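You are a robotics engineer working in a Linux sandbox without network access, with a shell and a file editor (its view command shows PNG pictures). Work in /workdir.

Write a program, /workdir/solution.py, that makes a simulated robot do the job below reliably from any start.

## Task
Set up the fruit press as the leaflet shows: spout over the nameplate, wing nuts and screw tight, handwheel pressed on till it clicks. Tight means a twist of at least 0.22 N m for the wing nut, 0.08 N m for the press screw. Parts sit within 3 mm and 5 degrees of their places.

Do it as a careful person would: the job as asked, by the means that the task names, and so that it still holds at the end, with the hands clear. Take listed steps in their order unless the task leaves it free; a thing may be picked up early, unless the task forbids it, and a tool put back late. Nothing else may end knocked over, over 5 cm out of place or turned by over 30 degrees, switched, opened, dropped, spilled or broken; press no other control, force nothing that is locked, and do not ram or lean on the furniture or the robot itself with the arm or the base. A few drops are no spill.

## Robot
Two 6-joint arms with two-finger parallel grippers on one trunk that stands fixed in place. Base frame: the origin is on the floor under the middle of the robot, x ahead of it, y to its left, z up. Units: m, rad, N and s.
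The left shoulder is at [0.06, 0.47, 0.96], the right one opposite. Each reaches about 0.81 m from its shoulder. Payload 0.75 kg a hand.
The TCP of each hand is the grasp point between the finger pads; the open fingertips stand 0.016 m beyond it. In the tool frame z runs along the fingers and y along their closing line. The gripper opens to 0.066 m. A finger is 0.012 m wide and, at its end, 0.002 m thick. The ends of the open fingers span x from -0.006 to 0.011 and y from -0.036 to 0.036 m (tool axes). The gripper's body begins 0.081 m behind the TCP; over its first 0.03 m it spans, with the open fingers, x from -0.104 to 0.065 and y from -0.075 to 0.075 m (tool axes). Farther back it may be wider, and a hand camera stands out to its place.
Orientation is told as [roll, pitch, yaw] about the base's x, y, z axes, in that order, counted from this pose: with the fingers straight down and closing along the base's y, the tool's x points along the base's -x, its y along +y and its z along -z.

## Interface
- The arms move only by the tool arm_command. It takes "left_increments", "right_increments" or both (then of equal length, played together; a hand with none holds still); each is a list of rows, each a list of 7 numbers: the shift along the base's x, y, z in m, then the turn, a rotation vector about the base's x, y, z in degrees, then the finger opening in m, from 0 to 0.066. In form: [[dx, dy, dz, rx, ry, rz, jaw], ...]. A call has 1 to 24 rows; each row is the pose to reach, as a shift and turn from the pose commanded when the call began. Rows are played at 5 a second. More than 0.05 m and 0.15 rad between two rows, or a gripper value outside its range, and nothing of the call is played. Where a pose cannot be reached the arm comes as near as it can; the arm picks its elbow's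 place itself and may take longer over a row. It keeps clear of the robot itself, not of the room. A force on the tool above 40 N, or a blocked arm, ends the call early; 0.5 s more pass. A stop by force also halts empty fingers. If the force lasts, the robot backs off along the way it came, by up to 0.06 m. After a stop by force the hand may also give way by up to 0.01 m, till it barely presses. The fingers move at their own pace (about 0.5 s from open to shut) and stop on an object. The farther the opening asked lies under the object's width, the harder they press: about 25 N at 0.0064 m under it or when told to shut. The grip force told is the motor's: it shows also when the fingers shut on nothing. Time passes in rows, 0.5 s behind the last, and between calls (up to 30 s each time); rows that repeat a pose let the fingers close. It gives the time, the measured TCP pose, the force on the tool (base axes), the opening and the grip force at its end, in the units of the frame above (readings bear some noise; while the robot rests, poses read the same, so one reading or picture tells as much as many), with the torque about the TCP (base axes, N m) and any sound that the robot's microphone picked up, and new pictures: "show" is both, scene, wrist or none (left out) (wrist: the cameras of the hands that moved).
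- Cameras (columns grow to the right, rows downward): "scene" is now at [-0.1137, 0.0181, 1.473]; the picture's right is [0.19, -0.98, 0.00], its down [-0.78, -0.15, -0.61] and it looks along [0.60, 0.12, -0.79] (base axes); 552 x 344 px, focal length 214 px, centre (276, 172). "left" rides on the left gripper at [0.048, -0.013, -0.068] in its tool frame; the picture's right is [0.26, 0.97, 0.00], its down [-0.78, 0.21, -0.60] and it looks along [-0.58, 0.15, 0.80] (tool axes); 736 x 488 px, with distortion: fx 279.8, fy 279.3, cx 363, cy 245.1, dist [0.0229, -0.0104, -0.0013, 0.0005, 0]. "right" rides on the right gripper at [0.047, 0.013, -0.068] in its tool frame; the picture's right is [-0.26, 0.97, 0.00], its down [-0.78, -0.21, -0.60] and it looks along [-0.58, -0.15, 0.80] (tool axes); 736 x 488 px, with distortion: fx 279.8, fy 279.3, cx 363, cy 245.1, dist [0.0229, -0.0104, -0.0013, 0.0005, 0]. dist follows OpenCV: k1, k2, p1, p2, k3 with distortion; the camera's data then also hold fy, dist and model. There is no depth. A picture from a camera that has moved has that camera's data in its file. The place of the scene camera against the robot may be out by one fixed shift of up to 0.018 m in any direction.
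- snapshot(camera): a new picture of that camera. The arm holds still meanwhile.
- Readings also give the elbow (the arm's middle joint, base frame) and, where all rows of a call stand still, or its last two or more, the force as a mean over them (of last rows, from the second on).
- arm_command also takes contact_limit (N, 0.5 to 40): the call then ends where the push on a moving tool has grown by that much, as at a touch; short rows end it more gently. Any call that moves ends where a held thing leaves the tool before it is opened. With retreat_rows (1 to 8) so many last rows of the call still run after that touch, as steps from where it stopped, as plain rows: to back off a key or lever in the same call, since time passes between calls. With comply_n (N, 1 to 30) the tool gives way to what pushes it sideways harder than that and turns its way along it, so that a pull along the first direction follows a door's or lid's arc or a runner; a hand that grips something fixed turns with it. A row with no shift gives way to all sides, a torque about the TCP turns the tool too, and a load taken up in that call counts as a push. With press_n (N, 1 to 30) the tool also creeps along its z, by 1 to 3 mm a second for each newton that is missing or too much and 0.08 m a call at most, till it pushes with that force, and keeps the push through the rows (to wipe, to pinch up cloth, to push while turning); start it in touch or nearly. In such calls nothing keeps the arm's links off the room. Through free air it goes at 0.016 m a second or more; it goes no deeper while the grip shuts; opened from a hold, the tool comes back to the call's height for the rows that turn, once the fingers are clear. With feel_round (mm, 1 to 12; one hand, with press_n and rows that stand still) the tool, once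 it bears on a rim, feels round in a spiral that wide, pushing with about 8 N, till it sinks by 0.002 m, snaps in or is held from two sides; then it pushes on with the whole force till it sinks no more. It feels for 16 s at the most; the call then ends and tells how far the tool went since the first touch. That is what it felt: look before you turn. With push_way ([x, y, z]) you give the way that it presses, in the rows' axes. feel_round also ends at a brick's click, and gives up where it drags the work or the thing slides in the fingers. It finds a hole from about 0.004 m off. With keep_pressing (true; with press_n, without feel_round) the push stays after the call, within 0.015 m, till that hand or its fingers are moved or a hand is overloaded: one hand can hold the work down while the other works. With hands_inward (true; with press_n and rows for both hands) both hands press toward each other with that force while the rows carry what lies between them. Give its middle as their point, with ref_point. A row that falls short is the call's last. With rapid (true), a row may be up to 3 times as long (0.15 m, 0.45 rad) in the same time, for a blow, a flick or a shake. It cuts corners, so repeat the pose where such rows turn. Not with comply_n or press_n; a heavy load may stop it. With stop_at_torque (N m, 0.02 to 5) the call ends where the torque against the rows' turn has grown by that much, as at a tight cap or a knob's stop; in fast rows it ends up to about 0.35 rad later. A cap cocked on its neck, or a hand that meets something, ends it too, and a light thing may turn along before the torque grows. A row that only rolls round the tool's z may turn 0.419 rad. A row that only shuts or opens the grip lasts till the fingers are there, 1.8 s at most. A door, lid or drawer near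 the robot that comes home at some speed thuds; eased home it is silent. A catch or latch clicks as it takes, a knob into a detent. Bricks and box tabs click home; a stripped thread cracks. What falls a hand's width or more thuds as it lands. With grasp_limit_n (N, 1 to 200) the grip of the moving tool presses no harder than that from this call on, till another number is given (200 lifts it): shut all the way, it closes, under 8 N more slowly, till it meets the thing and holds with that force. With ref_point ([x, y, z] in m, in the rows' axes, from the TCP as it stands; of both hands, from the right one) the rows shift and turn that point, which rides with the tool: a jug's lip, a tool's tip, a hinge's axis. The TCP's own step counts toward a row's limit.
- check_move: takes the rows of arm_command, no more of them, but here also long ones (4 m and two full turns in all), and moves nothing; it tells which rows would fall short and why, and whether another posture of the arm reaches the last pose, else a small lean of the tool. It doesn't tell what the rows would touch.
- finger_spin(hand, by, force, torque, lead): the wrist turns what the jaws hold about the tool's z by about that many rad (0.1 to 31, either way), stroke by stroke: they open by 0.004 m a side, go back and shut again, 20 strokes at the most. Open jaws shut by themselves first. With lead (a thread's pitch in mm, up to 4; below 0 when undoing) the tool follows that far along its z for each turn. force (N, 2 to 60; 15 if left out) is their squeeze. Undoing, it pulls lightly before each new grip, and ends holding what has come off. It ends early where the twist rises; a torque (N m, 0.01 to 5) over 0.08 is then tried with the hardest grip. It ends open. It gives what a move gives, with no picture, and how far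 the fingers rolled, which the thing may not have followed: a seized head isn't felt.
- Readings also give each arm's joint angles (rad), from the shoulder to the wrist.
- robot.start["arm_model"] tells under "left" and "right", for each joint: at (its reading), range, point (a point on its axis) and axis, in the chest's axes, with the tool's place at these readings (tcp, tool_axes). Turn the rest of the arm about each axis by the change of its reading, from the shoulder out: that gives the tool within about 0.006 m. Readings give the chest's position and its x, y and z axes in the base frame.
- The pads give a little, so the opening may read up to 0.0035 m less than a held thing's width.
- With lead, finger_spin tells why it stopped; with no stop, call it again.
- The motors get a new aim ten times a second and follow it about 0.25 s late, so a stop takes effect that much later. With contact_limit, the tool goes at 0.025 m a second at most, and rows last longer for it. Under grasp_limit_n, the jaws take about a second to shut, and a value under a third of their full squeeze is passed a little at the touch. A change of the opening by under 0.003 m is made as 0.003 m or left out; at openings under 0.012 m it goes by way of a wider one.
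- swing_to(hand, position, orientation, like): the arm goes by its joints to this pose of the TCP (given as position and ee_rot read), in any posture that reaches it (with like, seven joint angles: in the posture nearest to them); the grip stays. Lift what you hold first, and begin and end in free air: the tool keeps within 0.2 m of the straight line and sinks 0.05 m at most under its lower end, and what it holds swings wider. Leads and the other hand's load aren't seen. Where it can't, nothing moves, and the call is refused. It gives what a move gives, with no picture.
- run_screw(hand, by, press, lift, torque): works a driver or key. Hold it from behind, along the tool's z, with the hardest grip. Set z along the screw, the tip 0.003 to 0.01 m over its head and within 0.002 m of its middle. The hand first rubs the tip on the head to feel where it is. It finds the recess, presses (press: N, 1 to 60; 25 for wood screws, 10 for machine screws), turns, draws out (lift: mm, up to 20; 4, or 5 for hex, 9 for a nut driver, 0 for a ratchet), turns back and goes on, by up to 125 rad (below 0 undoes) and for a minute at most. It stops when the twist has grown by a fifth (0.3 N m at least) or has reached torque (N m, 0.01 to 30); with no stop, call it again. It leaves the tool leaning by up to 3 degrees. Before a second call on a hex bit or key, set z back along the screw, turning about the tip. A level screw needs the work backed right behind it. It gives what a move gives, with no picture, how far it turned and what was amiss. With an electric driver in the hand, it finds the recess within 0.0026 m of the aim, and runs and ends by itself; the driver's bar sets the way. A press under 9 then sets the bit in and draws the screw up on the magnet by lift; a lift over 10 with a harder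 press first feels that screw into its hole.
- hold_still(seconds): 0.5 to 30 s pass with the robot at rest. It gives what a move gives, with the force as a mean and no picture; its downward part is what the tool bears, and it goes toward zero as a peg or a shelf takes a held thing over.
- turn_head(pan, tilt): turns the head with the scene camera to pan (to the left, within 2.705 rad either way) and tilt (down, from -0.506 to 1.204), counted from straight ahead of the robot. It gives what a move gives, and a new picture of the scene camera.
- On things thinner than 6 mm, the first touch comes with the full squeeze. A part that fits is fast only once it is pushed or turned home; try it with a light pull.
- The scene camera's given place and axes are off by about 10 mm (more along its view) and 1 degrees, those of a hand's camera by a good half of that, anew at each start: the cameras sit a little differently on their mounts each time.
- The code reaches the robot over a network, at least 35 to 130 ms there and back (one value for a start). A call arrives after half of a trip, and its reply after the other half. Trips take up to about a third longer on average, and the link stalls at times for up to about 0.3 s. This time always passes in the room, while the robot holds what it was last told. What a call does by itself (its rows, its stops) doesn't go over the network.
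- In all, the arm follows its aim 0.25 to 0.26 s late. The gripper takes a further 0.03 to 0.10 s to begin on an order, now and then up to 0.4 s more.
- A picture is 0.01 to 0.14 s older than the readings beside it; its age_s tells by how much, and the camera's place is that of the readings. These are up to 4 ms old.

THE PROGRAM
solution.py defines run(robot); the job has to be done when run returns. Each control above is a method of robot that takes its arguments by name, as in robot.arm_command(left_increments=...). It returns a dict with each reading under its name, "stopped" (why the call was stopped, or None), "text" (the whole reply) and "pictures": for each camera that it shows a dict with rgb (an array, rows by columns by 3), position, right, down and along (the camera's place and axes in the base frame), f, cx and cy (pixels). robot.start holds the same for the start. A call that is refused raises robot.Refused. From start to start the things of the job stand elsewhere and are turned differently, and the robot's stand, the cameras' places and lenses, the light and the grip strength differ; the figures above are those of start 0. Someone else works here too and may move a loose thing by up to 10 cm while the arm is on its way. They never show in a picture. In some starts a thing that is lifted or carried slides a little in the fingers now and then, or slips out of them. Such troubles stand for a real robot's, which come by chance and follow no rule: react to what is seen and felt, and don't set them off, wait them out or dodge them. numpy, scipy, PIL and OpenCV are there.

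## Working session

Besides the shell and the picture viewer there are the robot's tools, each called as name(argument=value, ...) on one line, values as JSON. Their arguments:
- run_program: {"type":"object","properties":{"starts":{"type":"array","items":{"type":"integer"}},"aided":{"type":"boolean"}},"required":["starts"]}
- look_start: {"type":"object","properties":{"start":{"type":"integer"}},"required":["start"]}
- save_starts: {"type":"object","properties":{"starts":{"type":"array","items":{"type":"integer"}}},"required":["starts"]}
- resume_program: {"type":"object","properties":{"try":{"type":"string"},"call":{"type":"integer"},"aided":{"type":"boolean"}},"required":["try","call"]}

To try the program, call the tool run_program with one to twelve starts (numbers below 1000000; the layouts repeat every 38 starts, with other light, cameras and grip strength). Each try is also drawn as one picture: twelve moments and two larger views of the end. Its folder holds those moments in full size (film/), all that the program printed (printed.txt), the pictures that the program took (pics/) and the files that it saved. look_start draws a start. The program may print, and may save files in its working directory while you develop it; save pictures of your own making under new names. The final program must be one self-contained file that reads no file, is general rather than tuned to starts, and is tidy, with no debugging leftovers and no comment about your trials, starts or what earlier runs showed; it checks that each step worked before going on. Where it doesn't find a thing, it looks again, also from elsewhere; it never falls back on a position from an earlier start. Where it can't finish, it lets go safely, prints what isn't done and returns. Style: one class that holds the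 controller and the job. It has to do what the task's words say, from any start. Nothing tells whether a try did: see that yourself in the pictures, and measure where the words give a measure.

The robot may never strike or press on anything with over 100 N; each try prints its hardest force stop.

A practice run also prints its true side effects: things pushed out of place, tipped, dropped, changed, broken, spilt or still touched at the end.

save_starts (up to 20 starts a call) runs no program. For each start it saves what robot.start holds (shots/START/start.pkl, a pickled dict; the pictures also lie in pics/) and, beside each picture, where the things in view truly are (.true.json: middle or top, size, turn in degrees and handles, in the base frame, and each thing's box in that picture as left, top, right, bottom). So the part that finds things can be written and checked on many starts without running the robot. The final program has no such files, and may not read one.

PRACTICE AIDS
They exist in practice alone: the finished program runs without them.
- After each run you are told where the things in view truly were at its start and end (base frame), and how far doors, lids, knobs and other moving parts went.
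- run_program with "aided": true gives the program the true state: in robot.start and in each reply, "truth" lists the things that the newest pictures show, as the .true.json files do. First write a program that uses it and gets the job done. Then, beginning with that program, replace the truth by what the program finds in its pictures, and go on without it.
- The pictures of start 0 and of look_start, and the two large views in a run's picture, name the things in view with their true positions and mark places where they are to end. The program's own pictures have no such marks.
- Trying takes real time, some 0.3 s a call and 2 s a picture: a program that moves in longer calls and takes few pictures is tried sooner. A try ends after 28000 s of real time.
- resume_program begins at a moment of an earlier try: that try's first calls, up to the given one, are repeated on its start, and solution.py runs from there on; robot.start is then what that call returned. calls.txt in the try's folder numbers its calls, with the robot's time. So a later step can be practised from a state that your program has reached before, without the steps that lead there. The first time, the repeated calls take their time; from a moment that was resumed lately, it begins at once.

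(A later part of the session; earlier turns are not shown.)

```bash
cd /workdir; cat src/e_ctl.py
```

```text
class FruitPress:
    """The controller of both arms, and the job."""

    def __init__(self, robot):
        self.robot = robot
        self.reading = robot.start
        self.aim = {hand: self.measured(hand) for hand in HANDS}
        self.jaw = dict.fromkeys(HANDS, OPEN)
        self.lens = {hand: inverse(self.measured(hand)) @ camera_pose(robot.start["pictures"][hand]) for hand in HANDS}
        self.held = dict.fromkeys(HANDS)
        self.mishaps = {hand: [] for hand in HANDS}
        self.chance = np.random.default_rng(0)
        self.fitted, self.studs, self.table, self.surveys, self.clicked = [], {}, None, 0, False
        self.slots = {name: slice(36 + 6 * i, 42 + 6 * i) for i, name in enumerate(PARTS)}
        self.slots.update(left=slice(0, 18), right=slice(18, 36))
        self.forget()

    def forget(self):
        """Knows nothing of the parts' places, nor of the arms' errors."""
        self.where, self.lost, self.hints, self.followed, self.votes = {}, {}, [], [], 0.0
        self.seat_known, self.calibrated = dict.fromkeys(HANDS, False), dict.fromkeys(HANDS, False)
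        self.error = {hand: np.zeros(18) for hand in HANDS}
        self.spread = np.diag(np.r_[ARM_DOUBT, ARM_DOUBT, np.ones(6 * len(PARTS))] ** 2)
        self.last_seen_from = {hand: self.measured(hand) for hand in HANDS}

    # ------------------------------------------------------------ readings and calibration

    def call(self, name, **arguments):
        reply = getattr(self.robot, name)(**arguments)
        if "left_position" in reply:
            self.reading = reply
        self.clicked |= any(sound in str(reply.get("heard")) for sound in ("snap", "click"))
        return reply

    def measured(self, hand):
        axes = Rotation.from_euler("xyz", self.reading[hand + "_ee_rot"]).as_matrix()
        return frame(axes, self.reading[hand + "_position"]) @ rot_y(PI)

    def joints(self, hand):
        return np.delete(self.reading[hand + "_joint angles"], 2) * MIRROR[hand]

    def width(self, hand):
        return self.reading[hand + "_gripper_width"]

    def force(self, hand):
        return np.array(self.reading[hand + "_force"])

    def tool(self, hand, error=None):
        """Where the tool truly is."""
        error = self.error[hand] if error is None else error
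        q = self.joints(hand)
        read = self.measured(hand) @ inverse(forward(hand, q))
        return read @ forward(hand, q + error[JOINTS]) @ step(error[REMAINDER])

    def seat(self, hand, error=None):
        """The camera in the tool's frame."""
        return self.lens[hand] @ step((self.error[hand] if error is None else error)[SEAT])

    def angles_for(self, hand, pose):
        """The joint readings at which the tool truly has this pose."""
        error = self.error[hand]
        return backward(hand, pose @ step(-error[REMAINDER])) - error[JOINTS]

    def note(self, name, pose, doubt, within=EYE):
        """Takes a part to be at this pose, with a doubt along and about the axes within which it has that pose."""
        slot, axes = self.slots[name], np.kron(np.eye(2), within[:3, :3])
        self.where[name] = pose
        self.spread[slot, :] = self.spread[:, slot] = 0
        self.spread[slot, slot] = axes.T @ np.diag(np.square(doubt)) @ axes

    def drift(self, hand):
        """Lets the remainder of the arm's error fade with the way gone since the last picture."""
        way = between(self.last_seen_from[hand], self.measured(hand))
        keep = 0.97 * np.exp(-np.linalg.norm(way[:3]) / 0.15 - np.linalg.norm(way[3:]) / 0.6)
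        fade = np.r_[np.ones(12), np.full(6, keep)]
        slot = self.slots[hand]
        self.error[hand] = self.error[hand] * fade
        self.spread[slot, :] *= fade[:, None]
        self.spread[:, slot] *= fade
        self.spread[slot, slot] += np.diag(np.r_[np.full(6, 4e-4), np.zeros(6), ARM_DOUBT[REMAINDER]] ** 2 * (1 - keep**2))
        self.last_seen_from[hand] = self.measured(hand)

    def on_press(self, name):
        return name in self.where and aloft(name, self.where[name])

    def loosen(self, shift, name=None):
        """Allows for a part having slid so far, or else the press as a whole."""
        centre, rates = at(*self.where[name or "base"][:3, 3]), np.zeros((len(self.spread), 3))
        slides = [centre @ slide @ inverse(centre) for slide in (at(1e-5), at(y=1e-5), at(yaw=2e-4 if name else 7e-5))]
        for other in [name] if name else ["base"] + list(filter(self.on_press, PARTS)):
            rates[self.slots[other]] = np.transpose([between(self.where[other], slide @ self.where[other]) for slide in slides])
        self.spread += rates @ rates.T * (shift / 1e-5) ** 2

    def jostle(self, shift):
        """Allows for the press having been pushed so far, and its loose parts within their play."""
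        self.loosen(shift)
        for name in set(FREE) & set(self.fitted) & set(self.where):
            self.loosen(0.001, name)

    def expect(self, hand, name):
        """A part's pose in the camera (the fingers' for None), and how that depends on the unknowns."""
        def pose_for(error):
            back = inverse(self.seat(hand, error))
            return back if name is None else back @ inverse(self.tool(hand, error)) @ self.where[name]

        pose = pose_for(self.error[hand])
        rates = np.zeros((6, len(self.spread)))
        rates[:, self.slots[hand]] = np.array([between(pose, pose_for(self.error[hand] + 1e-5 * e))
                                               for e in np.eye(18)]).T / 1e-5
        if name is not None:
            rates[:, self.slots[name]] = np.eye(6)
        return Record(pose=pose, rates=rates, spread=rates @ self.spread @ rates.T)

    def learn(self, expected, fit):
        """Shares out among the unknowns what a fit has shown."""
        gain = self.spread @ expected.rates.T @ np.linalg.inv(expected.spread)
        change = gain @ between(expected.pose, fit.pose)
        self.spread -= gain @ (expected.spread - np.linalg.inv(fit.information)) @ gain.T
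        self.spread = (self.spread + self.spread.T) / 2
        for hand in HANDS:
            self.error[hand] = self.error[hand] + change[self.slots[hand]]
        for name in self.where:
            self.restate(name, step(change[self.slots[name]]))

    def restate(self, name, change):
        """Moves a part's frame, and its doubt with it."""
        slot, rates = self.slots[name], carried(change)
        self.where[name] = self.where[name] @ change
        self.spread[slot, :] = rates @ self.spread[slot, :]
        self.spread[:, slot] = self.spread[:, slot] @ rates.T

    def find_fingers(self, hand, view):
        """Calibrates the camera's seat on the outline of the open fingers."""
        shape, expected = finger_edges(self.width(hand) / MM), self.expect(hand, None)
        _, points, _, normals = visible_edges(view, shape, expected.pose)
        shifts = np.mgrid[-12:13, -12:13, -12:13].reshape(3, -1).T * 1.3 * MM
        match = agreement(view, project(view, apply(expected.pose, points[::3] + shifts[:, None])), normals[::3])
        start = expected.pose @ at(*shifts[match.argmax()])
        fit = fit_edges(view, shape, start, expected.pose, np.linalg.inv(expected.spread))
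        if fit.score > 0.85:
            self.learn(expected, fit)
        return fit.score > 0.85

    # ------------------------------------------------------------ looking

    def picture(self, hand):
        """A picture from the hand's camera; where it is dark, the sum of several."""
        total = 0.0
        for _ in range(16):
            picture = self.call("snapshot", camera=hand)["pictures"][hand]
            total = total + np.asarray(picture["rgb"], np.float32)
            if total.mean() > 40 * (1 + (np.mean(picture["rgb"]) < 20)):
                break
        self.drift(hand)
        view = prepare({**picture, "rgb": total})
        view.keen = prepare({**picture, "rgb": total}, 2.0)
        if not self.seat_known[hand] and self.width(hand) > OPEN - 0.003:
            self.seat_known[hand] = self.find_fingers(hand, view)
        return view

    def screens(self, hand, but):
        """All that may hide a part from this hand's camera, in the camera's frame."""
        back = inverse(self.seat(hand))
        world = back @ inverse(self.tool(hand))
        things = [(PARTS[name].shape, world @ pose) for name, pose in self.where.items() if name != but]
        if self.held[hand] and self.held[hand].name != but:
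            things.append((PARTS[self.held[hand].name].shape, back @ self.held[hand].pose))
        return [(gripper(round(self.width(hand) / MM), False), back)] + things

    def unhidden(self, hand, view, but, points, margin):
        """Which points, given in the camera's frame, show in its picture."""
        shown = in_sight(view, points)
        for shape, pose in self.screens(hand, but):
            shown[shown] = ~hidden(shape, apply(inverse(pose), points[shown]), inverse(pose)[:3, 3], margin)
        return shown

    def match(self, hand, view, name, thorough=True):
        """Fits a part near where it is thought to be.  The pan's round wall fits at any turn, so its spout is sought
        all round; without that the fit is not whole."""
        for _ in range(2):
            expected, screens = self.expect(hand, name), self.screens(hand, name)
            fit = fit_part(view, name, expected.pose, expected.spread, screens, thorough)
            turn = spout_turn(view, fit.pose, screens[:1]) if name == "pan" and fit.score > 0.4 else None
            fit.expected, fit.whole = expected, name != "pan" or (turn is not None and abs(turn) < 0.05)
            if fit.whole or turn is None:
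                break
            self.log('SPOUT', np.degrees(turn))
            self.restate(name, rot_z(between(expected.pose, fit.pose)[5] + turn))
            self.spread[self.slots[name], self.slots[name]][5, 5] += 0.04**2
            fit.score = 0.0
        return fit

    def sight(self, hand, view, name, least=0.55):
        """Takes over what a fit of the part shows, if it is good; the less of it shows, the better it has to be.
        Where the part does not show as expected, tries whether it has slid or the arm is farther off."""
        fit, before = self.match(hand, view, name), self.spread.copy()
        if fit.count > 50 and (fit.score < 0.72 or fit.surprise > 4.5):
            alone = name not in ["base"] + self.fitted or (name in FREE and view.anchored)
            self.loosen(0.004, name if alone else None)
            if not view.anchored:
                self.spread[self.slots[hand], self.slots[hand]][REMAINDER, REMAINDER] += np.diag(2 * ARM_DOUBT[REMAINDER]) ** 2
            wider = self.match(hand, view, name)
            if wider.score > max(0.65, fit.score + (0.1 if fit.surprise < 4.5 else -0.03)):
                fit = wider
            else:
                self.spread = before
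        fit.good = fit.score >= (least if fit.count >= 25 else 0.8) and fit.surprise < 6
        if fit.good:
            self.learn(fit.expected, fit)
            view.anchored |= fit.count > 100
            self.calibrated[hand] |= name == "base" and fit.count > 100
        return fit

    def sight_among(self, hand, view, name, poses, doubt):
        """Takes a part to be near the one of these poses that fits best, the likeliest being the first."""
        scores = []
        for pose in poses:
            self.note(name, pose, doubt)
            fit = self.match(hand, view, name, len(poses) < 8)
            scores.append(fit.score * (fit.count >= 25 and fit.surprise < 4))
            if scores[-1] > 0.85:
                break
        self.note(name, poses[int(np.argmax(scores))], doubt)
        return self.sight(hand, view, name).good

    # ------------------------------------------------------------ moving

    def play(self, hand, poses, **options):
        """Plays tool poses, given as readings; tells whether all of them were played."""
        for first in range(0, len(poses), 24):
            steps = [offset(self.aim[hand], pose) for pose in poses[first:first + 24]]
            rows = [[*map(float, s[:3]), *map(float, np.degrees(s[3:])), float(self.jaw[hand])] for s in steps]
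            reply = self.call("arm_command", **{hand + "_increments": rows}, **options)
            if reply["stopped"] or "out of reach" in reply["text"]:
                self.lose_aim(hand)
                return False
            self.aim[hand] = moved(self.aim[hand], steps[-1])
        return True

    def lose_aim(self, hand):
        """After the robot has changed the command by itself, takes the one that holds the arm where it is."""
        self.aim[hand] = self.resting(hand)

    def resting(self, hand):
        """The command under which the joints rest where they are, urged neither way."""
        q = backward(hand, self.measured(hand))
        return forward(hand, q + (self.lag(hand, q, 1) + self.lag(hand, q, -1)) / 2)

    def relax(self, hand):
        self.push(hand, offset(self.aim[hand], self.resting(hand)))

    def lag(self, hand, q, change):
        """How far the command has to lead joints that stick and sag, as they move this way."""
        span = np.hypot(*(forward(hand, q)[:3, 3] - SHOULDER[hand])[:2])
        return np.radians(np.where(change > 0, [0.1, -0.8 * span, -0.1, 0.1, 0.15, 0.1],
                                   [-0.1, -3.6 * span, -0.75, -0.1, -0.2, -0.1]))

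    def correct(self, hand, goal, share):
        """Books a share of what the joints fell short by to the command, so that the next move makes up for it."""
        short = goal - backward(hand, self.measured(hand))
        self.aim[hand] = forward(hand, backward(hand, self.aim[hand]) - share * np.clip(short, -0.04, 0.04))

    def sweep(self, hand, postures):
        """Moves joint by joint through these postures; the shoulder lifts a stretched arm only slowly."""
        postures = [backward(hand, self.aim[hand])] + postures
        goal, change = postures[-1], postures[-1] - postures[-2]
        postures[-1] = goal + self.lag(hand, goal, change)
        poses, shoulder = [self.aim[hand]], postures[0][1]
        for a, b in zip(postures, postures[1:]):
            for share in np.linspace(0, 1, int(np.abs(b - a).max() / 0.01) + 2):
                q = a + (b - a) * share
                pose = forward(hand, q)
                way = offset(poses[-1], pose)
                heavy = self.span(pose[:3, 3], [hand]) > 0.52 and shoulder - q[1] > (0.02 if self.held[hand] else 0.045)
                if np.linalg.norm(way[:3]) > 0.03 or np.linalg.norm(way[3:]) > 0.11 or share == 1 or heavy:
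                    poses.append(pose)
                    shoulder = q[1]
        need(self.play(hand, poses[1:] + poses[-1:] * 2), "the arm was stopped on its way")
        self.correct(hand, goal, 0.5 * (np.abs(change) > 0.05))

    def push(self, hand, way, pace=0.015, **options):
        """Shifts and turns the command along a straight line."""
        count = int(max(np.linalg.norm(way[:3]) / pace, np.linalg.norm(way[3:]) / 0.1)) + 1
        poses = [moved(self.aim[hand], way * min(k / count, 1)) for k in range(1, count + 2)]
        return self.play(hand, poses, **options)

    def nudge(self, hand, way, care=FINE, learn=0.4, pace=0.015):
        """Shifts and turns the tool itself.  A way that is short beside the care spares the stickiest joints."""
        now = self.measured(hand)
        q = backward(hand, now)
        rates = np.array([offset(now, forward(hand, q + 1e-5 * e)) for e in np.eye(6)]).T / 1e-5 / care[:, None]
        ease = np.radians([1, 0.25, 0.7, 1, 1, 1]) * max(1, np.abs(way / care).max() / 2, abs(way[2] / care[2]) * 2) ** 2
        weight = rates.T @ rates
        change = np.linalg.solve(weight + np.diag(ease**-2), weight @ (backward(hand, moved(now, way)) - q))
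        moving = np.abs(change) > np.radians([0.03, 0.15, 0.08, 0.08, 0.06, 0.1])
        command = np.where(moving, q + change + self.lag(hand, q + change, change), backward(hand, self.aim[hand]))
        need(self.push(hand, offset(self.aim[hand], forward(hand, command)), pace), "the hand was stopped")
        self.correct(hand, q + change, learn * moving)

    def settle(self, hand, goal, care=FINE, tries=6):
        """Corrects the command till the tool rests at the goal, within the care."""
        for left in range(tries, -1, -1):
            miss = offset(self.tool(hand), goal)
            there = np.hypot(*miss[:2]) < care[0] and (np.abs(miss) < care).all()
            if there or not left:
                return there
            need(np.linalg.norm(miss[:3]) < 0.12, "the hand is far from its place")
            self.nudge(hand, miss, care)

    def roll(self, hand, start, angle, pace, **options):
        """Rolls the wrist alone by this angle, from a command."""
        count = int(abs(angle) / pace) + 1
        return self.play(hand, [start @ rot_z(angle * min(k / count, 1)) for k in range(count + 2)], **options)

    def swing(self, hand, pose):
        """A move by the robot's own planner, after which the command is known exactly."""
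        angles = Rotation.from_matrix((pose @ rot_y(PI))[:3, :3]).as_euler("xyz")
        self.call("swing_to", hand=hand, position=list(map(float, pose[:3, 3])), orientation=list(map(float, angles)))
        self.aim[hand] = pose

    def set_jaw(self, hand, opening, **options):
        self.jaw[hand] = opening
        return self.play(hand, [self.aim[hand]] * 2, **options)

    # ------------------------------------------------------------ keeping clear

    def obstacles(self, *but):
        clouds = [apply(pose, PARTS[name].shape.cloud) for name, pose in self.where.items() if name not in but]
        return np.vstack(clouds + [np.full((1, 3), 9.0)])

    def clearance(self, pose, jaw, points, load=None):
        """How far the gripper at this pose, with a load, keeps from these points and from the table."""
        bodies = [(gripper(round(jaw / MM)), pose)] + ([(PARTS[load.name].shape, pose @ load.pose)] if load else [])
        least = 0.05
        for shape, place in bodies:
            local = apply(inverse(place), points)
            local = local[((local > shape.corners.min(0) - least) & (local < shape.corners.max(0) + least)).all(1)]
            least = min(least, distance(shape, local).min()) if len(local) else least
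        return least

    def headroom(self, pose, jaw, platform=True, load=None):
        """How far the gripper and its load are above the table, and clear of the robot's own platform."""
        corners = apply(pose, gripper(round(jaw / MM)).corners)
        if load:
            corners = np.vstack([corners, apply(pose @ load.pose, PARTS[load.name].shape.corners)])
        beside = np.maximum(corners[:, 0] - PLATFORM[0], corners[:, 2] - PLATFORM[1]).min() if platform else np.inf
        return min(corners[:, 2].min() - TABLE, beside)

    def route(self, hand, start, end, margin):
        """The shortest way of postures from start to end past all known things; with a narrow margin it may sidestep."""
        points, load, jaw = self.obstacles(), self.held[hand], self.jaw[hand]

        def room(q):
            true = q + self.error[hand][JOINTS]
            pose = forward(hand, true)
            return min(self.clearance(pose, jaw, points, load), self.headroom(pose, jaw, load=load),
                       forearm_clearance(hand, true, points))

        ends = [(forward(hand, q)[:3, 3], min(room(q), margin) - 0.003) for q in (start, end)]

        @functools.lru_cache(None)
        def clear(i, j):
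            a, b = stops[i], stops[j]
            for share in np.linspace(0, 1, int(np.abs(b - a).max() / 0.03) + 2)[1:]:
                q = a + (b - a) * share
                spot = forward(hand, q)[:3, 3]
                if room(q) < min([margin] + [least + 0.15 * np.linalg.norm(spot - place) for place, least in ends]):
                    return False
            return True

        stops = [start, end]
        for q in (start, end):
            stops += [backward(hand, raised(forward(hand, q), height)) for height in (0.04, 0.09, 0.15)]
            stops += [q + np.array([0, -lift, 0, 0, 0.3 * lift, 0]) for lift in (0.1, 0.2, 0.35)]
            stops += [q + np.array([0, -1.4 * fold, fold, 0, 0.4 * fold, 0]) for fold in (0.3, 0.6, 0.9)]
            stops += [backward(hand, sidestep @ forward(hand, q)) for sidestep in SIDESTEPS if margin < 0.01]
        stops = stops[:2] + [q for q in stops[2:] if leeway(q) > -0.05]
        poses = [forward(hand, q) for q in stops]
        queue, done = [(0.0, [0])], set()
        while queue:
            length, path = heapq.heappop(queue)
            if path[-1] in done or (len(path) > 1 and not clear(*path[-2:])):
                continue
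            if path[-1] == 1:
                return [stops[i] for i in path[1:]]
            done.add(path[-1])
            for j in set(range(len(stops))) - done:
                way = offset(poses[path[-1]], poses[j])
                heapq.heappush(queue, (length + np.linalg.norm(way * [1, 1, 1, 0.1, 0.1, 0.1]) + 0.01, path + [j]))
        return None

    def travel(self, hand, goal):
        """Goes to a true pose on a way that keeps clear of all known things."""
        start, end = backward(hand, self.aim[hand]), self.angles_for(hand, goal)
        need(leeway(end) > -0.15, "a pose is out of reach")
        route = next(filter(None, (self.route(hand, start, end, margin) for margin in (0.03, 0.012, 0.006, 0.0))), None)
        need(route, "no free way")
        self.sweep(hand, route)

    def viewpoint(self, hand, target, reach, azimuth, lean, spin=0.0):
        """The tool pose that shows the target from this far, just beyond the fingertips."""
        pose = pointing((0, 0, 0), azimuth, lean, spin)
        lens = self.lens[hand][:3, 3]
        return at(*(target - apply(pose, lens + reach * unit([-0.2, -8 * lens[1], 1])))) @ pose

    def bearing(self, hand, point):
        return np.arctan2(*(point - SHOULDER[hand])[1::-1])

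    def park(self, hand):
        if np.linalg.norm(offset(self.measured(hand), PARKED[hand])[:3]) > 0.08:
            self.travel(hand, PARKED[hand])

    def stand_by(self, working):
        """Gets the other hand out of the way."""
        self.park(HANDS[working == HANDS[0]])
```

```bash
cd /workdir; cat src/f_skill.py
```

```text
    # ------------------------------------------------------------ taking and setting down

    def alike(self, name, pose, period=None):
        """The poses in which a part looks the same; with a period of 0, all that come of turning it about its axis."""
        period = PARTS[name].period if period is None else period
        return [pose @ rot_z(turn) for turn in np.arange(0, 2 * PI - 0.01, period or PI / 12)]

    def press_before(self, name, base):
        """The press on a base at this pose, as it stands when a part's turn has come."""
        return apply(base, np.vstack([PARTS["base"].shape.cloud] + [BUILT[other] for other in ORDER[:ORDER.index(name)]]))

    def strain(self, hand, pose, rise):
        """How awkward a tool pose is, together with the rise from it; infinite beyond reach."""
        low = self.angles_for(hand, pose)
        joints = leeway(low)
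        if joints >= 0:
            joints = min(joints, leeway(self.angles_for(hand, raised(pose, rise))))
        if joints < 0:
            return np.inf
        mishaps = sum((np.abs(offset(pose, other)) < (0.03, 0.03, 0.08, 0.3, 0.3, 0.3)).all() for other in self.mishaps[hand])
        return 1.5 * mishaps + PI - tilt_of(pose) + 0.1 * abs(low[5]) + 0.1 * abs(low[3]) + 6 * max(0.2 - joints, 0)

    def holds(self, name, poses, rise, points, among, taking=False):
        """For each hand and grasp, the best of these poses of the part, with what it costs."""
        found = {}
        for hand, index in among:
            way, best = PARTS[name].grasps[index], Record(cost=np.inf)
            grip, jaw = (way.pose, way.opening) if taking else (way.hold, way.release)
            if self.headroom(poses[0] @ grip, jaw, False) < -0.0015:
                continue
            for strain, k in sorted((self.strain(hand, pose @ grip, rise), k) for k, pose in enumerate(poses)):
                if strain >= best.cost:
                    break
                room = min(self.clearance(raised(poses[k] @ grip, height), jaw, points) for height in (0, 0.015, 0.035, 0.06))
                room = min(room, forearm_clearance(hand, backward(hand, poses[k] @ grip), points) - 0.005)
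                cost = strain + max(0.007 - room, 0) / 0.005 + way.drawback + 4 * abs((poses[k] @ grip)[2, 1])
                if room > 0.001 and cost < best.cost and self.headroom(poses[k] @ grip, jaw) > -0.0015:
                    best = found[hand, index] = Record(cost=cost, pose=poses[k])
        return found

    def carry_between(self, name, sources, targets):
        """The cheapest carry with a hand and grasp that suit both ends."""
        carries = [Record(hand=hand, way=PARTS[name].grasps[index], source=sources[hand, index].pose, goal=target.pose,
                          cost=sources[hand, index].cost + target.cost)
                   for (hand, index), target in targets.items() if (hand, index) in sources]
        return min(carries, key=lambda carry: carry.cost, default=Record(cost=np.inf))

    def free_poses(self, name, keep_off):
        """Ways to lay a part on the table, within where things stood at first, and the room it has at each."""
        spec, (low, high) = PARTS[name], self.table
        taken = np.ones(tuple(((high - low) / CELL + 2).astype(int))[::-1], np.uint8)
        for other, pose in [item for item in self.where.items() if item[0] != name] + [("base", pose) for pose in keep_off]:
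            cv2.fillConvexPoly(taken, ((apply(pose, PARTS[other].footprint)[:, :2] - low) / CELL).round().astype(np.int32), 0)
        rooms = cv2.distanceTransform(taken, cv2.DIST_L2, 5).T * CELL
        inner = (spec.footprint + spec.footprint.mean(0)) / 2
        spots, found = np.mgrid[low[0]:high[0]:0.015, low[1]:high[1]:0.015].reshape(2, -1).T, []
        for yaw in np.arange(0, max(spec.period, 0.1) - 0.01, PI / 8):
            rims = spots[:, None] + apply(rot_z(yaw) @ spec.rest, np.vstack([spec.footprint, inner]))[:, :2]
            inside = ((rims > low) & (rims < high)).all((1, 2)) & ((spots > low + 0.05) & (spots < high - (0, 0.05))).all(1)
            room = rooms[tuple(((rims[inside] - low) / CELL).round().astype(int).T)].min(0)
            found.append(np.c_[spots[inside], np.full(len(room), yaw), room][room > 0.015])
        return np.vstack(found)

    def stopovers(self, name, legs, keep_off):
        """Poses in which a part may wait between two carries, given what their hands and grasps cost; the likeliest first."""
        free = self.free_poses(name, keep_off)
        worry = 25 * np.maximum(0.05 - free[:, 3], 0) + 15 * np.maximum(PLATFORM[0] + 0.09 - free[:, 0], 0)
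        spans = {hand: np.linalg.norm(free[:, :2] - SHOULDER[hand][:2], axis=1) for hand in HANDS}
        for costs in legs:
            worry += np.min([cost + 10 * np.maximum(np.abs(spans[hand] - 0.43) - 0.11, 0) for (hand, _), cost in costs.items()], 0)
        worry += np.random.default_rng(0).uniform(0, 0.2, len(free))
        if name in NUTS and "beam" in self.fitted:
            for x, yaw in itertools.product((-0.055, 0.055), np.arange(8) * PI / 8):
                yield self.where["beam"] @ at(x, 0, 0.0158, yaw)
        for _ in range(min(200, len(free))):
            x, y, yaw, _ = free[worry.argmin()]
            worry += 0.7 * (np.hypot(free[:, 0] - x, free[:, 1] - y) < 0.06) * (1 + 9 * (free[:, 2] == yaw))
            yield at(x, y, TABLE, yaw) @ PARTS[name].rest

    def spare_pose(self, hand):
        """A free place on the table to which a hand can bring its load as it holds it."""
        load, points = self.held[hand], self.obstacles()
        for spot in self.stopovers(load.name, [{(hand, 0): 0.0}], ()):
            for pose in self.alike(load.name, spot):
                tool = pose @ inverse(load.pose)
                if (self.strain(hand, tool, 0.04) < np.inf and self.clearance(tool, OPEN, points) > 0.015
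                        and self.headroom(tool, load.release) > -0.0015):
                    return pose
        return load.source

    def plan_carry(self, name, goals, keep_off=()):
        """The next carry that takes a part toward one of the goals: straight there, or by way of a stopover.
        Without goals it goes to a spot that is clear of the base at the poses to keep off."""
        def cheapest(found):
            return {key: found[key].cost for hand in HANDS
                    for key in sorted((key for key in found if key[0] == hand), key=lambda key: found[key].cost)[:5]}

        spec, points = PARTS[name], self.obstacles(name)
        firm = choices(name, 1)
        sources = self.holds(name, self.alike(name, self.where[name]), 0.03, points, choices(name), True)
        targets = self.holds(name, goals, spec.entry - spec.proud + 0.012, points, firm) if goals else {}
        best = self.carry_between(name, sources, targets)
        best.last = True
        if best.cost < 2.5 or not sources or (goals and not targets):
            return best
        first = cheapest(sources)
        second = cheapest(targets) or {key: 0.0 for key in firm if spec.grasps[key[1]].lean < 0.01}
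        around = np.vstack([points] + [self.press_before(name, pose) for pose in keep_off[-1:]])
        for count, pose in enumerate(self.stopovers(name, (first, second), keep_off)):
            if count > 40 and best.cost < count / 16:
                break
            alike = self.alike(name, pose)
            carry = self.carry_between(name, sources, self.holds(name, alike, 0.03, points, first))
            if carry.cost + 1 < best.cost:
                onward = self.holds(name, alike, 0.03, around, second, True)
                carry.cost += 1 + aloft(name, pose) + self.carry_between(name, onward, targets or onward).cost
                carry.last = False
                best = min(best, carry, key=lambda option: option.cost)
        return best

    def plan_righting(self, name, keep_off):
        """The carry that turns a toppled part as far upright as the table lets the hand lean; let go just above the
        table, it tips on from there."""
        spec, pose, points = PARTS[name], self.where[name], self.obstacles(name)
        poses = self.alike(name, pose) if pose[2, 2] < -0.95 else [pose]
        sources = self.holds(name, poses, 0.03, points, choices(name, np.inf), True)
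        need(sources, f"there is no way to take the toppled {name}")
        spots = self.stopovers(name, [{key: hold.cost for key, hold in sources.items()}], keep_off)
        best = Record(cost=np.inf)
        for spot in itertools.islice((spot for spot in spots if not aloft(name, spot)), 8):
            for tilt in np.radians([18, 48, 72, 90]):
                poses = [spot @ at(z=0.008, yaw=yaw) @ tipped(spec.shape, tilt) for yaw in np.arange(12) * PI / 6]
                carry = self.carry_between(name, sources, self.holds(name, poses, 0.03, points, sources))
                carry.cost, carry.last = carry.cost + 3 * tilt**2, False
                best = min(best, carry, key=lambda option: option.cost)
        return best

    def inspect(self, hand, name, least=0.55):
        return self.sight(hand, self.picture(hand), name, least)

    def standoff(self, hand, pose, rise):
        """A pose this much higher than the given one, drawn back toward the shoulder if need be."""
        back = unit((SHOULDER[hand] - pose[:3, 3]) * [1, 1, 0])
        options = [at(*(back * k * 0.01 + UP * rise)) @ pose for k in range(8)]
        return next((option for option in options if leeway(self.angles_for(hand, option)) > 0), options[-1])

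    def descend(self, hand, goal, stride=0.015):
        """Lowers the tool to the goal, or till it bears on something; gives how much higher it stopped."""
        for _ in range(20):
            miss = offset(self.tool(hand), goal)
            if -miss[2] < 0.0008:
                break
            down = np.clip(-0.8 * miss[2], 0.0015, stride)
            self.nudge(hand, np.r_[miss[:2], -down, miss[3:]], FINE * [1, 1, 0.3, 1, 1, 1])
            held_up = offset(self.tool(hand), goal)[2] - miss[2] < 0.7 * down
            if self.force(hand)[2] > (6 if held_up else 12):
                break
        return -offset(self.tool(hand), goal)[2]

    def rise(self, hand, height):
        """Lifts the tool, straight up at first."""
        goal = self.standoff(hand, self.tool(hand), height)
        if height > 0.035:
            self.nudge(hand, np.r_[0, 0, 0.025, 0, 0, 0])
        self.nudge(hand, offset(self.tool(hand), goal))

    def check_hold(self, hand, view):
        """Fits the held part, to see how it sits in the fingers; if need be, allows for it having slid."""
        load, best = self.held[hand], Record(score=-1.0)
        for pose, doubt in [(load.pose, HOLD_DOUBT), (load.pose, 2.5 * HOLD_DOUBT)] + [(pose, 2.5 * HOLD_DOUBT) for pose in load.skewed]:
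            if best.score < 0.72:
                slides = np.array([between(pose, step(0.01 * six) @ pose) / 0.01 for six in np.diag(doubt)])
                fit = fit_part(view, load.name, inverse(self.seat(hand)) @ pose, slides.T @ slides, self.screens(hand, load.name))
                best = fit if fit.score > best.score + 0.07 else best
        if best.score > 0.5:
            load.pose = self.seat(hand) @ best.pose
        return best

    def check_neighbours(self, hand, view, name):
        """Finds anew the loose things near a part that do not show where they were."""
        for other in [other for other in self.where if other not in self.fitted + ["base", name]]:
            spot = self.where[other][:3, 3]
            if np.linalg.norm(spot - self.where[name][:3, 3]) < 0.25:
                fit = self.match(hand, view, other)
                if fit.share > 0.7 and fit.score < 0.4:
                    self.search(hand, view, other, spot, 0.14)

    def take(self, carry, name):
        """Picks a part up, or finds that it is gone."""
        hand, way, spec = carry.hand, carry.way, PARTS[name]
        grip = inverse(self.where[name]) @ carry.source @ way.pose
        self.stand_by(hand)
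        self.jaw[hand] = OPEN
        self.travel(hand, self.standoff(hand, self.where[name] @ grip, 0.06))
        view = self.picture(hand)
        if not self.sight(hand, view, name, 0.45).good:
            if not self.search(hand, view, name, self.where[name][:3, 3], 0.14):
                self.lose(name, self.where[name][:3, 3])
            return False
        self.check_neighbours(hand, view, name)
        if self.clearance(self.where[name] @ grip, way.opening, self.obstacles(name)) < -0.002:
            return False
        self.jaw[hand] = way.opening
        top = apply(self.where[name], spec.shape.corners)[:, 2].max()
        above = top + 0.008 - apply(self.where[name] @ grip, [0.004, 0, 0.017])[2]
        self.nudge(hand, offset(self.tool(hand), raised(self.where[name] @ grip, above + 0.008)))
        fit = self.inspect(hand, name, 0.45)
        if fit.count > 40 and fit.score < 0.25:
            self.lose(name, self.where[name][:3, 3])
            return False
        goal = self.where[name] @ grip
        self.settle(hand, raised(goal, above), FAIR, 3)
        need(self.descend(hand, goal) < 0.004, f"the fingers do not get round the {name}")
        self.settle(hand, goal, FAIR, 2)
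        self.set_jaw(hand, 0.0)
        miss = (inverse(self.tool(hand)) @ goal)[:3, 3] * [1, 0, 1]
        poses = [at(*miss) @ inverse(pose) for pose in (way.hold, way.pose)]
        self.held[hand] = Record(name=name, pose=poses[0], skewed=poses[1:] * way.skewed, release=way.release,
                                 source=carry.source, returnable=level(name, carry.source))
        height = max(0.035, self.on_press(name) * (spec.entry + 0.01))
        del self.where[name]
        need(self.width(hand) > EMPTY, f"the {name} is not between the fingers")
        if carry.last and self.in_seat(name, carry.source):
            carry.goal = carry.goal if spec.period else carry.source
            if abs(offset(carry.source, carry.goal)[5]) < 0.2:
                return True
        self.rise(hand, height)
        under = PLATFORM[0] + 0.01 - apply(self.tool(hand) @ self.held[hand].pose, spec.shape.corners)[:, 0].min()
        if under > 0:
            self.nudge(hand, np.r_[under, 0, 0, 0, 0, 0])
        return True

    def let_go(self, hand):
        """Opens the fingers.  The bag, whose lean is hard to see, comes to stand upright."""
        load, self.held[hand] = self.held[hand], None
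        pose = self.tool(hand) @ load.pose
        if load.name == "bag":
            self.note(load.name, at(*pose[:3, 3], yaw_of(pose)), [0.002, 0.002, 0.001, 0.005, 0.005, 0.06])
        else:
            self.note(load.name, pose, [0.002, 0.002, 0.002, 0.03, 0.03, 0.06])
        self.set_jaw(hand, load.release)

    def set_down(self, hand, pose):
        """Lays the held part down, feeling for the touch; one that is to tip over is let go at the pose, and sought anew."""
        load = self.held[hand]
        tipping = abs(tilt_of(pose) - tilt_of(PARTS[load.name].rest)) > 0.3 and bool(PARTS[load.name].falls)
        self.check_hold(hand, self.picture(hand))
        self.travel(hand, self.standoff(hand, pose @ inverse(load.pose), 0.04))
        self.check_hold(hand, self.picture(hand))
        self.descend(hand, raised(pose @ inverse(load.pose), 0.012))
        self.descend(hand, raised(pose @ inverse(load.pose), 0.0 if tipping else -0.012), 0.004)
        self.let_go(hand)
        if tipping:
            self.lose(load.name, pose[:3, 3])
        elif not aloft(load.name, pose):
            self.lay_flat(load.name, self.where[load.name], 0.004)
        self.rise(hand, 0.06)
        if not tipping:
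            self.inspect(hand, load.name)

    def fetch(self, name, goals, keep_off=()):
        """Gets a part into the hand that can bring it to one of the goals, and gives that carry.  Without goals it
        lays the part aside."""
        for _ in range(6):
            self.find_missing()
            carry = self.plan_righting(name, keep_off) if toppled(name, self.where[name]) else self.plan_carry(name, goals, keep_off)
            need(carry.cost < np.inf, f"there is no way to carry the {name}")
            if self.take(carry, name):
                if not carry.last:
                    self.set_down(carry.hand, carry.goal)
                if carry.last or not goals:
                    return carry
        need(False, f"the {name} could not be fetched")
```

```bash
cd /workdir; cat src/g_job.py
```

```text
    # ------------------------------------------------------------ the steps of the job

    def place_of(self, name, entering=False):
        """Where a part belongs on the press; on its way in, it keeps to the middle of its mate."""
        place = self.where["base"] @ at(self.studs.get(name, 0.0), 0, PARTS[name].seat)
        if name in MATES:
            mate, height, share = MATES[name]
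            place[:2, 3] += max(share, 0.8 * entering) * (apply(self.where[mate], [0, 0, height]) - place[:3, 3])[:2]
        return place

    def in_seat(self, name, pose):
        """Whether a part at this pose is down in its place, and at most has to be centred there."""
        miss = offset(self.place_of(name), pose) if name in FREE and self.fitted == list(ORDER[:ORDER.index(name)]) else np.ones(6)
        return np.hypot(*miss[:2]) < 0.006 and miss[2] < 0.004 and tilt_of(pose) < 0.075

    def look_round(self, hand, names):
        """Takes a picture, to see how the load is held and where these parts are; gives their fits."""
        view = self.picture(hand)
        if self.held[hand]:
            need(self.check_hold(hand, view).score > 0.4, f"the {self.held[hand].name} is not held as it should be")
        return [self.sight(hand, view, name) for name in names]

    def guides(self, name):
        """The parts that show the way to a part's place."""
        mates = [MATES[name][0]] if name in MATES else []
        return ["base"] + [other for other in ("pan", "beam") if other in self.fitted + mates and other not in mates][-1:] + mates

    def press(self, hand, force, rows, **options):
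        """Pushes straight down with a force."""
        self.call("arm_command", **{hand + "_increments": [[0.0] * 6 + [float(self.jaw[hand])]] * rows},
                  press_n=force, push_way=[0.0, 0.0, -1.0], **options)
        self.lose_aim(hand)

    def goals(self, name):
        """The poses in which a part may be put on the press; on a thread it may begin at any turn."""
        place = self.where["base"] @ at(self.studs.get(name, 0.0), 0, PARTS[name].seat + PARTS[name].proud)
        return self.alike(name, place, 0 if name in THREADS else None)

    def share_studs(self):
        """Gives each nut its stud, such that both are easy to carry."""
        def cost(studs):
            self.studs = studs
            return sum(min(self.plan_carry(name, self.goals(name)).cost, 50) for name in NUTS)

        self.studs = min((dict(zip(NUTS, STUDS)), dict(zip(NUTS, STUDS[::-1]))), key=cost)

    def bring(self, name):
        """Fetches a part; gives the hand that holds it and the turn that it is to have in its place."""
        if name in NUTS and not self.studs:
            self.find_missing()
            self.share_studs()
        carry = self.fetch(name, self.goals(name))
        yaw, period = yaw_of(inverse(self.where["base"]) @ carry.goal), PARTS[name].period
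        return carry.hand, rot_z(yaw - (wrap(yaw, period) if period and name not in THREADS else 0))

    def held_over(self, hand, name, turn, height):
        """The tool pose that holds a part so high over its place."""
        place = self.place_of(name, height > PARTS[name].proud + 0.003)
        return raised(place @ turn @ inverse(self.held[hand].pose), height)

    def line_up(self, hand, name, turn):
        """Carries the held part to just above its place."""
        goal, entry, scores = functools.partial(self.held_over, hand, name, turn), PARTS[name].entry, []
        self.travel(hand, self.standoff(hand, goal(0), entry + 0.03))
        for height in (0.014, 0.004):
            scores += [fit.score for fit in self.look_round(hand, self.guides(name)) if fit.count]
            need(max(scores, default=1) > 0.4, "the press is not where it was")
            self.descend(hand, goal(entry + height))
        self.settle(hand, goal(entry + 0.004))

    def lower(self, hand, name, turn):
        """Lowers the held part into its place, feeling round where it catches, and centres it within its play."""
        goal, spec = functools.partial(self.held_over, hand, name, turn), PARTS[name]
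        for _ in range(3):
            self.descend(hand, goal(max(spec.proud, spec.entry - 0.012)), 0.005)
            if self.force(hand)[2] < 6 and self.descend(hand, goal(spec.proud + 0.004), 0.01) < 0.003:
                self.descend(hand, goal(-0.002), 0.005)
            self.look_round(hand, [])
            height = offset(self.place_of(name), self.tool(hand) @ self.held[hand].pose)[2]
            if height < spec.proud + 0.003:
                for _ in range(8 * (name in FREE)):
                    miss = offset(self.tool(hand), goal(min(max(height, 0) + 0.001, spec.proud + 0.003)))
                    if np.hypot(*miss[:2]) > 0.0008 or abs(miss[5]) > 0.03:
                        self.nudge(hand, miss, CLOSE)
                if name in FREE:
                    self.relax(hand)
                return
            self.press(hand, 8, 2, feel_round=4)
            self.jostle(0.002)
            self.look_round(hand, self.guides(name))
        need(False, f"the {name} does not go into its place")

    def seated(self, hand, name, proud):
        """Looks whether a part sits in its place, at most so proud; in doubt, from other sides too."""
        seen, start = False, self.where[name]
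        for turn in (None, 0.0, 0.7, -0.7):
            if turn is not None and not self.look_at(hand, apply(start, [0, -0.06 * (name == "pan"), 0]), 0.2, turn, 0.3):
                continue
            view = self.picture(hand)
            fit = [self.sight(hand, view, other, 0.65) for other in self.guides(name) + [name]][-1]
            if not fit.good and not seen and turn is not None:
                self.note(name, start, STRAY)
                fit = self.sight(hand, view, name, 0.65)
            if fit.good and fit.count >= 25:
                seen, miss, tilt = True, between(self.place_of(name), self.where[name]), tilt_of(self.where[name])
                yaw = wrap(miss[5], PARTS[name].period) if name in ("pan", "beam") else 0.0
                self.log('SEATED', name, mm(miss), np.degrees(tilt))
                aside = max(np.hypot(*miss[:2]), np.hypot(*between(self.where["base"], self.where[name])[:2]) * (name in FREE))
                straight = tilt < (0.13 if name in NUTS else 0.075) and abs(yaw) < 0.05
                if fit.whole and straight and aside < 0.0025 and miss[2] < proud + 0.0027:
                    return True
        if not seen:
            self.lose(name, start[:3, 3])
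        return False

    def put_on(self, name):
        """Puts a part in its place, and checks it there."""
        proud = 0.0 if name == "bag" else 1.3 * PARTS[name].proud
        if not (self.on_press(name) and self.seated(self.nearest(self.where[name][:3, 3]), name, proud)):
            hand, turn = self.bring(name)
            self.clicked = False
            self.look_round(hand, [])
            if not self.in_seat(name, self.tool(hand) @ self.held[hand].pose):
                self.line_up(hand, name, turn)
            self.lower(hand, name, turn)
            self.let_go(hand)
            self.rise(hand, 0.06)
            self.jostle(0.0005)
            need(self.seated(hand, name, proud), f"the {name} does not sit in its place")
        self.fitted.append(name)

    def twist(self, hand):
        """The torque that resists a clockwise roll of the downward tool."""
        return self.reading[hand + "_ft_torque"][2]

    def upright_grip(self, hand, name, wrist):
        """The tool straight above a nut or the screw and flat on its sides, with the wrist near this angle."""
        thread = THREADS[name]
        spot = apply(self.where[name], [0, 0, thread.height])
        tips = max(spot[2], self.where["beam"][2, 3] + thread.floor)
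        pose = pointing((*spot[:2], tips + 0.017), yaw_of(self.where[name]) + thread.turn)
        wrist = max(wrist, LOWEST[5] + thread.flats / 2 - 0.1)
        return pose @ rot_z(round((wrist - self.angles_for(hand, pose)[5]) / thread.flats) * thread.flats)

    def stroke(self, hand, thread, proud):
        """Rolls the wrist on to the end of its range, or till the torque is there: slowly near the seat, and by small
        steps for a while after any resistance."""
        wary, near = 0, self.joints(hand)[5] + (proud - 0.0012) / thread.pitch * 2 * PI
        for _ in range(120):
            left, free = np.array([HIGHEST[5] - 0.35, near]) - self.joints(hand)[5]
            wary = 10 if self.twist(hand) > 0.14 else wary - 1
            if self.twist(hand) >= thread.torque or left < (-0.3 if wary > 0 else 0.05):
                return
            if wary > 0:
                self.play(hand, [self.aim[hand] @ rot_z(0.03)] * 3)
                self.log('more', self.twist(hand), self.joints(hand)[5], backward(hand, self.aim[hand])[5])
            elif not self.roll(hand, self.resting(hand), min(left, max(free, thread.creep)), 0.14 if free > 0.5 else 0.05,
                               stop_at_torque=0.12):
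                wary = 4

    def sight_turned(self, hand, name, turned):
        """Looks at a nut or the screw after a stroke, which it may have followed only in part."""
        thread, view = THREADS[name], self.picture(hand)
        self.loosen(0.0003)
        self.sight(hand, view, "beam")
        pose = self.where[name] @ at(z=-thread.pitch * turned / (2 * PI), yaw=-turned)
        poses = [pose @ rot_z(slip) for slip in np.arange(0, thread.flats, 0.09)]
        need(self.sight_among(hand, view, name, poses, [0.001] * 3 + [0.02, 0.02, 0.12]), f"the {name} is not on its thread")
        return (inverse(self.where["beam"]) @ self.where[name])[2, 3] - PARTS[name].seat + PARTS["beam"].seat

    def tighten(self, name):
        """Turns a nut or the screw down, stroke by stroke, till it is in its seat and takes the torque."""
        hand, thread, turned = self.nearest(self.where[name][:3, 3]), THREADS[name], 0.0
        first = LOWEST[5] + 0.1 + thread.flats / 2
        self.stand_by(hand)
        self.jaw[hand] = 0.054
        self.travel(hand, self.standoff(hand, self.upright_grip(hand, name, first), 0.045))
        self.look_round(hand, ["base"])
        proud = self.sight_turned(hand, name, 0.0)
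        self.settle(hand, raised(self.upright_grip(hand, name, self.joints(hand)[5]), 0.025), FAIR, 2)
        self.descend(hand, self.upright_grip(hand, name, self.joints(hand)[5]))
        for _ in range(30):
            grip = self.upright_grip(hand, name, self.joints(hand)[5])
            if not self.settle(hand, grip, LOOSE, 3):
                need(self.settle(hand, grip, 2 * LOOSE, 3), f"the hand does not come to rest at the {name}")
            self.set_jaw(hand, 0.0)
            need(EMPTY < self.width(hand) < 0.029, f"the {name} is not between the fingers")
            start = self.joints(hand)[5]
            self.stroke(hand, thread, proud)
            tight, turned = self.twist(hand) >= thread.torque, self.joints(hand)[5] - start
            self.log('STROKE', round(turned, 2), self.twist(hand), round(proud * 1e3, 1), self.force(hand), self.width(hand))
            self.relax(hand)
            self.set_jaw(hand, 0.054)
            if not tight:
                self.settle(hand, frame(self.tool(hand)[:3, :3], grip[:3, 3] + 0.008 * UP), 2 * LOOSE, 3)
                flats = (self.joints(hand)[5] - LOWEST[5] - 0.1) // thread.flats
                self.roll(hand, self.aim[hand], -flats * thread.flats, 0.4)
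            proud = self.sight_turned(hand, name, turned)
            if tight:
                self.rise(hand, 0.06)
                need(self.seated(hand, name, 0.0), f"the {name} binds short of its seat")
                return
        need(False, f"the {name} does not get tight")

    def click_home(self):
        """Presses on the handwheel's hub with the shut fingertips, harder and harder, till it clicks."""
        def goal(height):
            hub = apply(self.where["wheel"], [0, 0, 0.0184 + height])
            return pointing(hub, self.bearing(hand, hub)) @ at(-0.004, 0, -0.017)

        hand = self.nearest(self.where["wheel"][:3, 3])
        if not self.clicked:
            self.stand_by(hand)
            self.travel(hand, self.standoff(hand, goal(0), 0.04))
            need(self.look_round(hand, ["base", "beam", "wheel"])[-1].good, "the handwheel is not where it was")
            self.set_jaw(hand, 0.0)
            self.settle(hand, goal(0.008), FAIR, 4)
            self.descend(hand, goal(-0.003), 0.004)
            for force in (12, 20, 26, 30):
                if not self.clicked:
                    self.press(hand, force, 10)
            for _ in range(8):
                if not self.clicked and self.force(hand)[2] < 35:
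                    self.nudge(hand, np.r_[0, 0, -0.005, 0, 0, 0], learn=1.0)
            self.rise(hand, 0.05)
            self.set_jaw(hand, OPEN)
        need(self.clicked, "the handwheel does not click")
        need(self.seated(hand, "wheel", 0.0), "the handwheel does not sit in its place")

    # ------------------------------------------------------------ the whole job

    def free_hand(self, hand):
        """After a mishap: takes the strain off a hand, and lays its load back, or else aside, or notes it as lost."""
        load = self.held[hand]
        self.relax(hand)
        if load and self.width(hand) < EMPTY:
            spot, self.held[hand] = (self.tool(hand) @ load.pose)[:3, 3], None
            if aloft(load.name, load.source) and np.hypot(*(spot - load.source[:3, 3])[:2]) < 0.01:
                self.note(load.name, load.source, [0.002, 0.002, 0.003, 0.03, 0.03, 0.1])
            else:
                self.lose(load.name, spot)
            load = None
        if not load:
            self.set_jaw(hand, min(self.width(hand) + 0.02, OPEN))
        if self.tool(hand)[2, 3] < 1.0:
            self.rise(hand, max(0.05, PARTS[load.name].entry + 0.01) if load else 0.05)
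        if load:
            pose, load.returnable = load.source if load.returnable else self.spare_pose(hand), False
            self.set_down(hand, pose)

    def find_press(self):
        """Looks whether the base has been shifted, and moves what stands on it along."""
        before = self.where["base"]
        hand, doubt = self.nearest(before[:3, 3]), [0.006, 0.006, 0.0004, 0.002, 0.002, 0.05]
        for turn in (0.0, 0.8, -0.8):
            if self.look_at(hand, apply(before, [0, 0, 0.06]), 0.33, turn, 0.4):
                view = self.picture(hand)
                if self.sight(hand, view, "base", 0.68).good or self.sight_among(hand, view, "base", [before], doubt):
                    break
                if self.search(hand, view, "base", before[:3, 3], 0.2):
                    self.note("base", min(self.alike("base", self.where["base"]), key=lambda pose: abs(between(before, pose)[5])), doubt)
                    self.sight(hand, view, "base")
                    break
        for name in [name for name in self.fitted if name in self.where]:
            self.note(name, self.where["base"] @ inverse(before) @ self.where[name], [0.001] * 3 + [0.01, 0.01, 0.03])

    def attempt(self, title, action, tries):
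        """Tries a step, clearing up after each mishap; tells whether it worked."""
        for count in range(tries):
            try:
                if count:
                    self.clear_up()
                action()
                self.mark(title.split()[-1] + title[0])
                return True
            except (RuntimeError, self.robot.Refused, np.linalg.LinAlgError) as trouble:
                print(f"{title}: {trouble}")
                self.log('TROUBLE', title, trouble)
        return False

    def clear_up(self):
        for hand in HANDS:
            if self.held[hand] or np.linalg.norm(offset(self.measured(hand), PARKED[hand])[:3]) > 0.08:
                self.mishaps[hand].append(self.tool(hand))
                self.free_hand(hand)
        if "base" in self.where:
            self.find_press()

    def withdraw(self):
        """Ends with empty hands, clear of everything."""
        for hand in HANDS:
            if self.held[hand]:
                self.free_hand(hand)
            self.park(hand)

    def steps(self):
        yield "find the parts", self.survey
        yield "draw the base within reach", self.tow
        yield "find the nameplate", self.face_base
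        for name in ORDER:
            yield f"put on the {name}", functools.partial(self.put_on, name)
            if name in THREADS:
                yield f"tighten the {name}", functools.partial(self.tighten, name)
        yield "press the handwheel home", self.click_home

    def work(self, skip=0):
        steps = list(self.steps())[skip:]
        while steps and self.attempt(*steps[0], 6):
            steps.pop(0)
        self.attempt("withdraw", self.withdraw, 3)
        print("Not done: " + "; ".join(title for title, _ in steps) if steps else "The fruit press is set up.")


def run(robot):
    FruitPress(robot).work()
```

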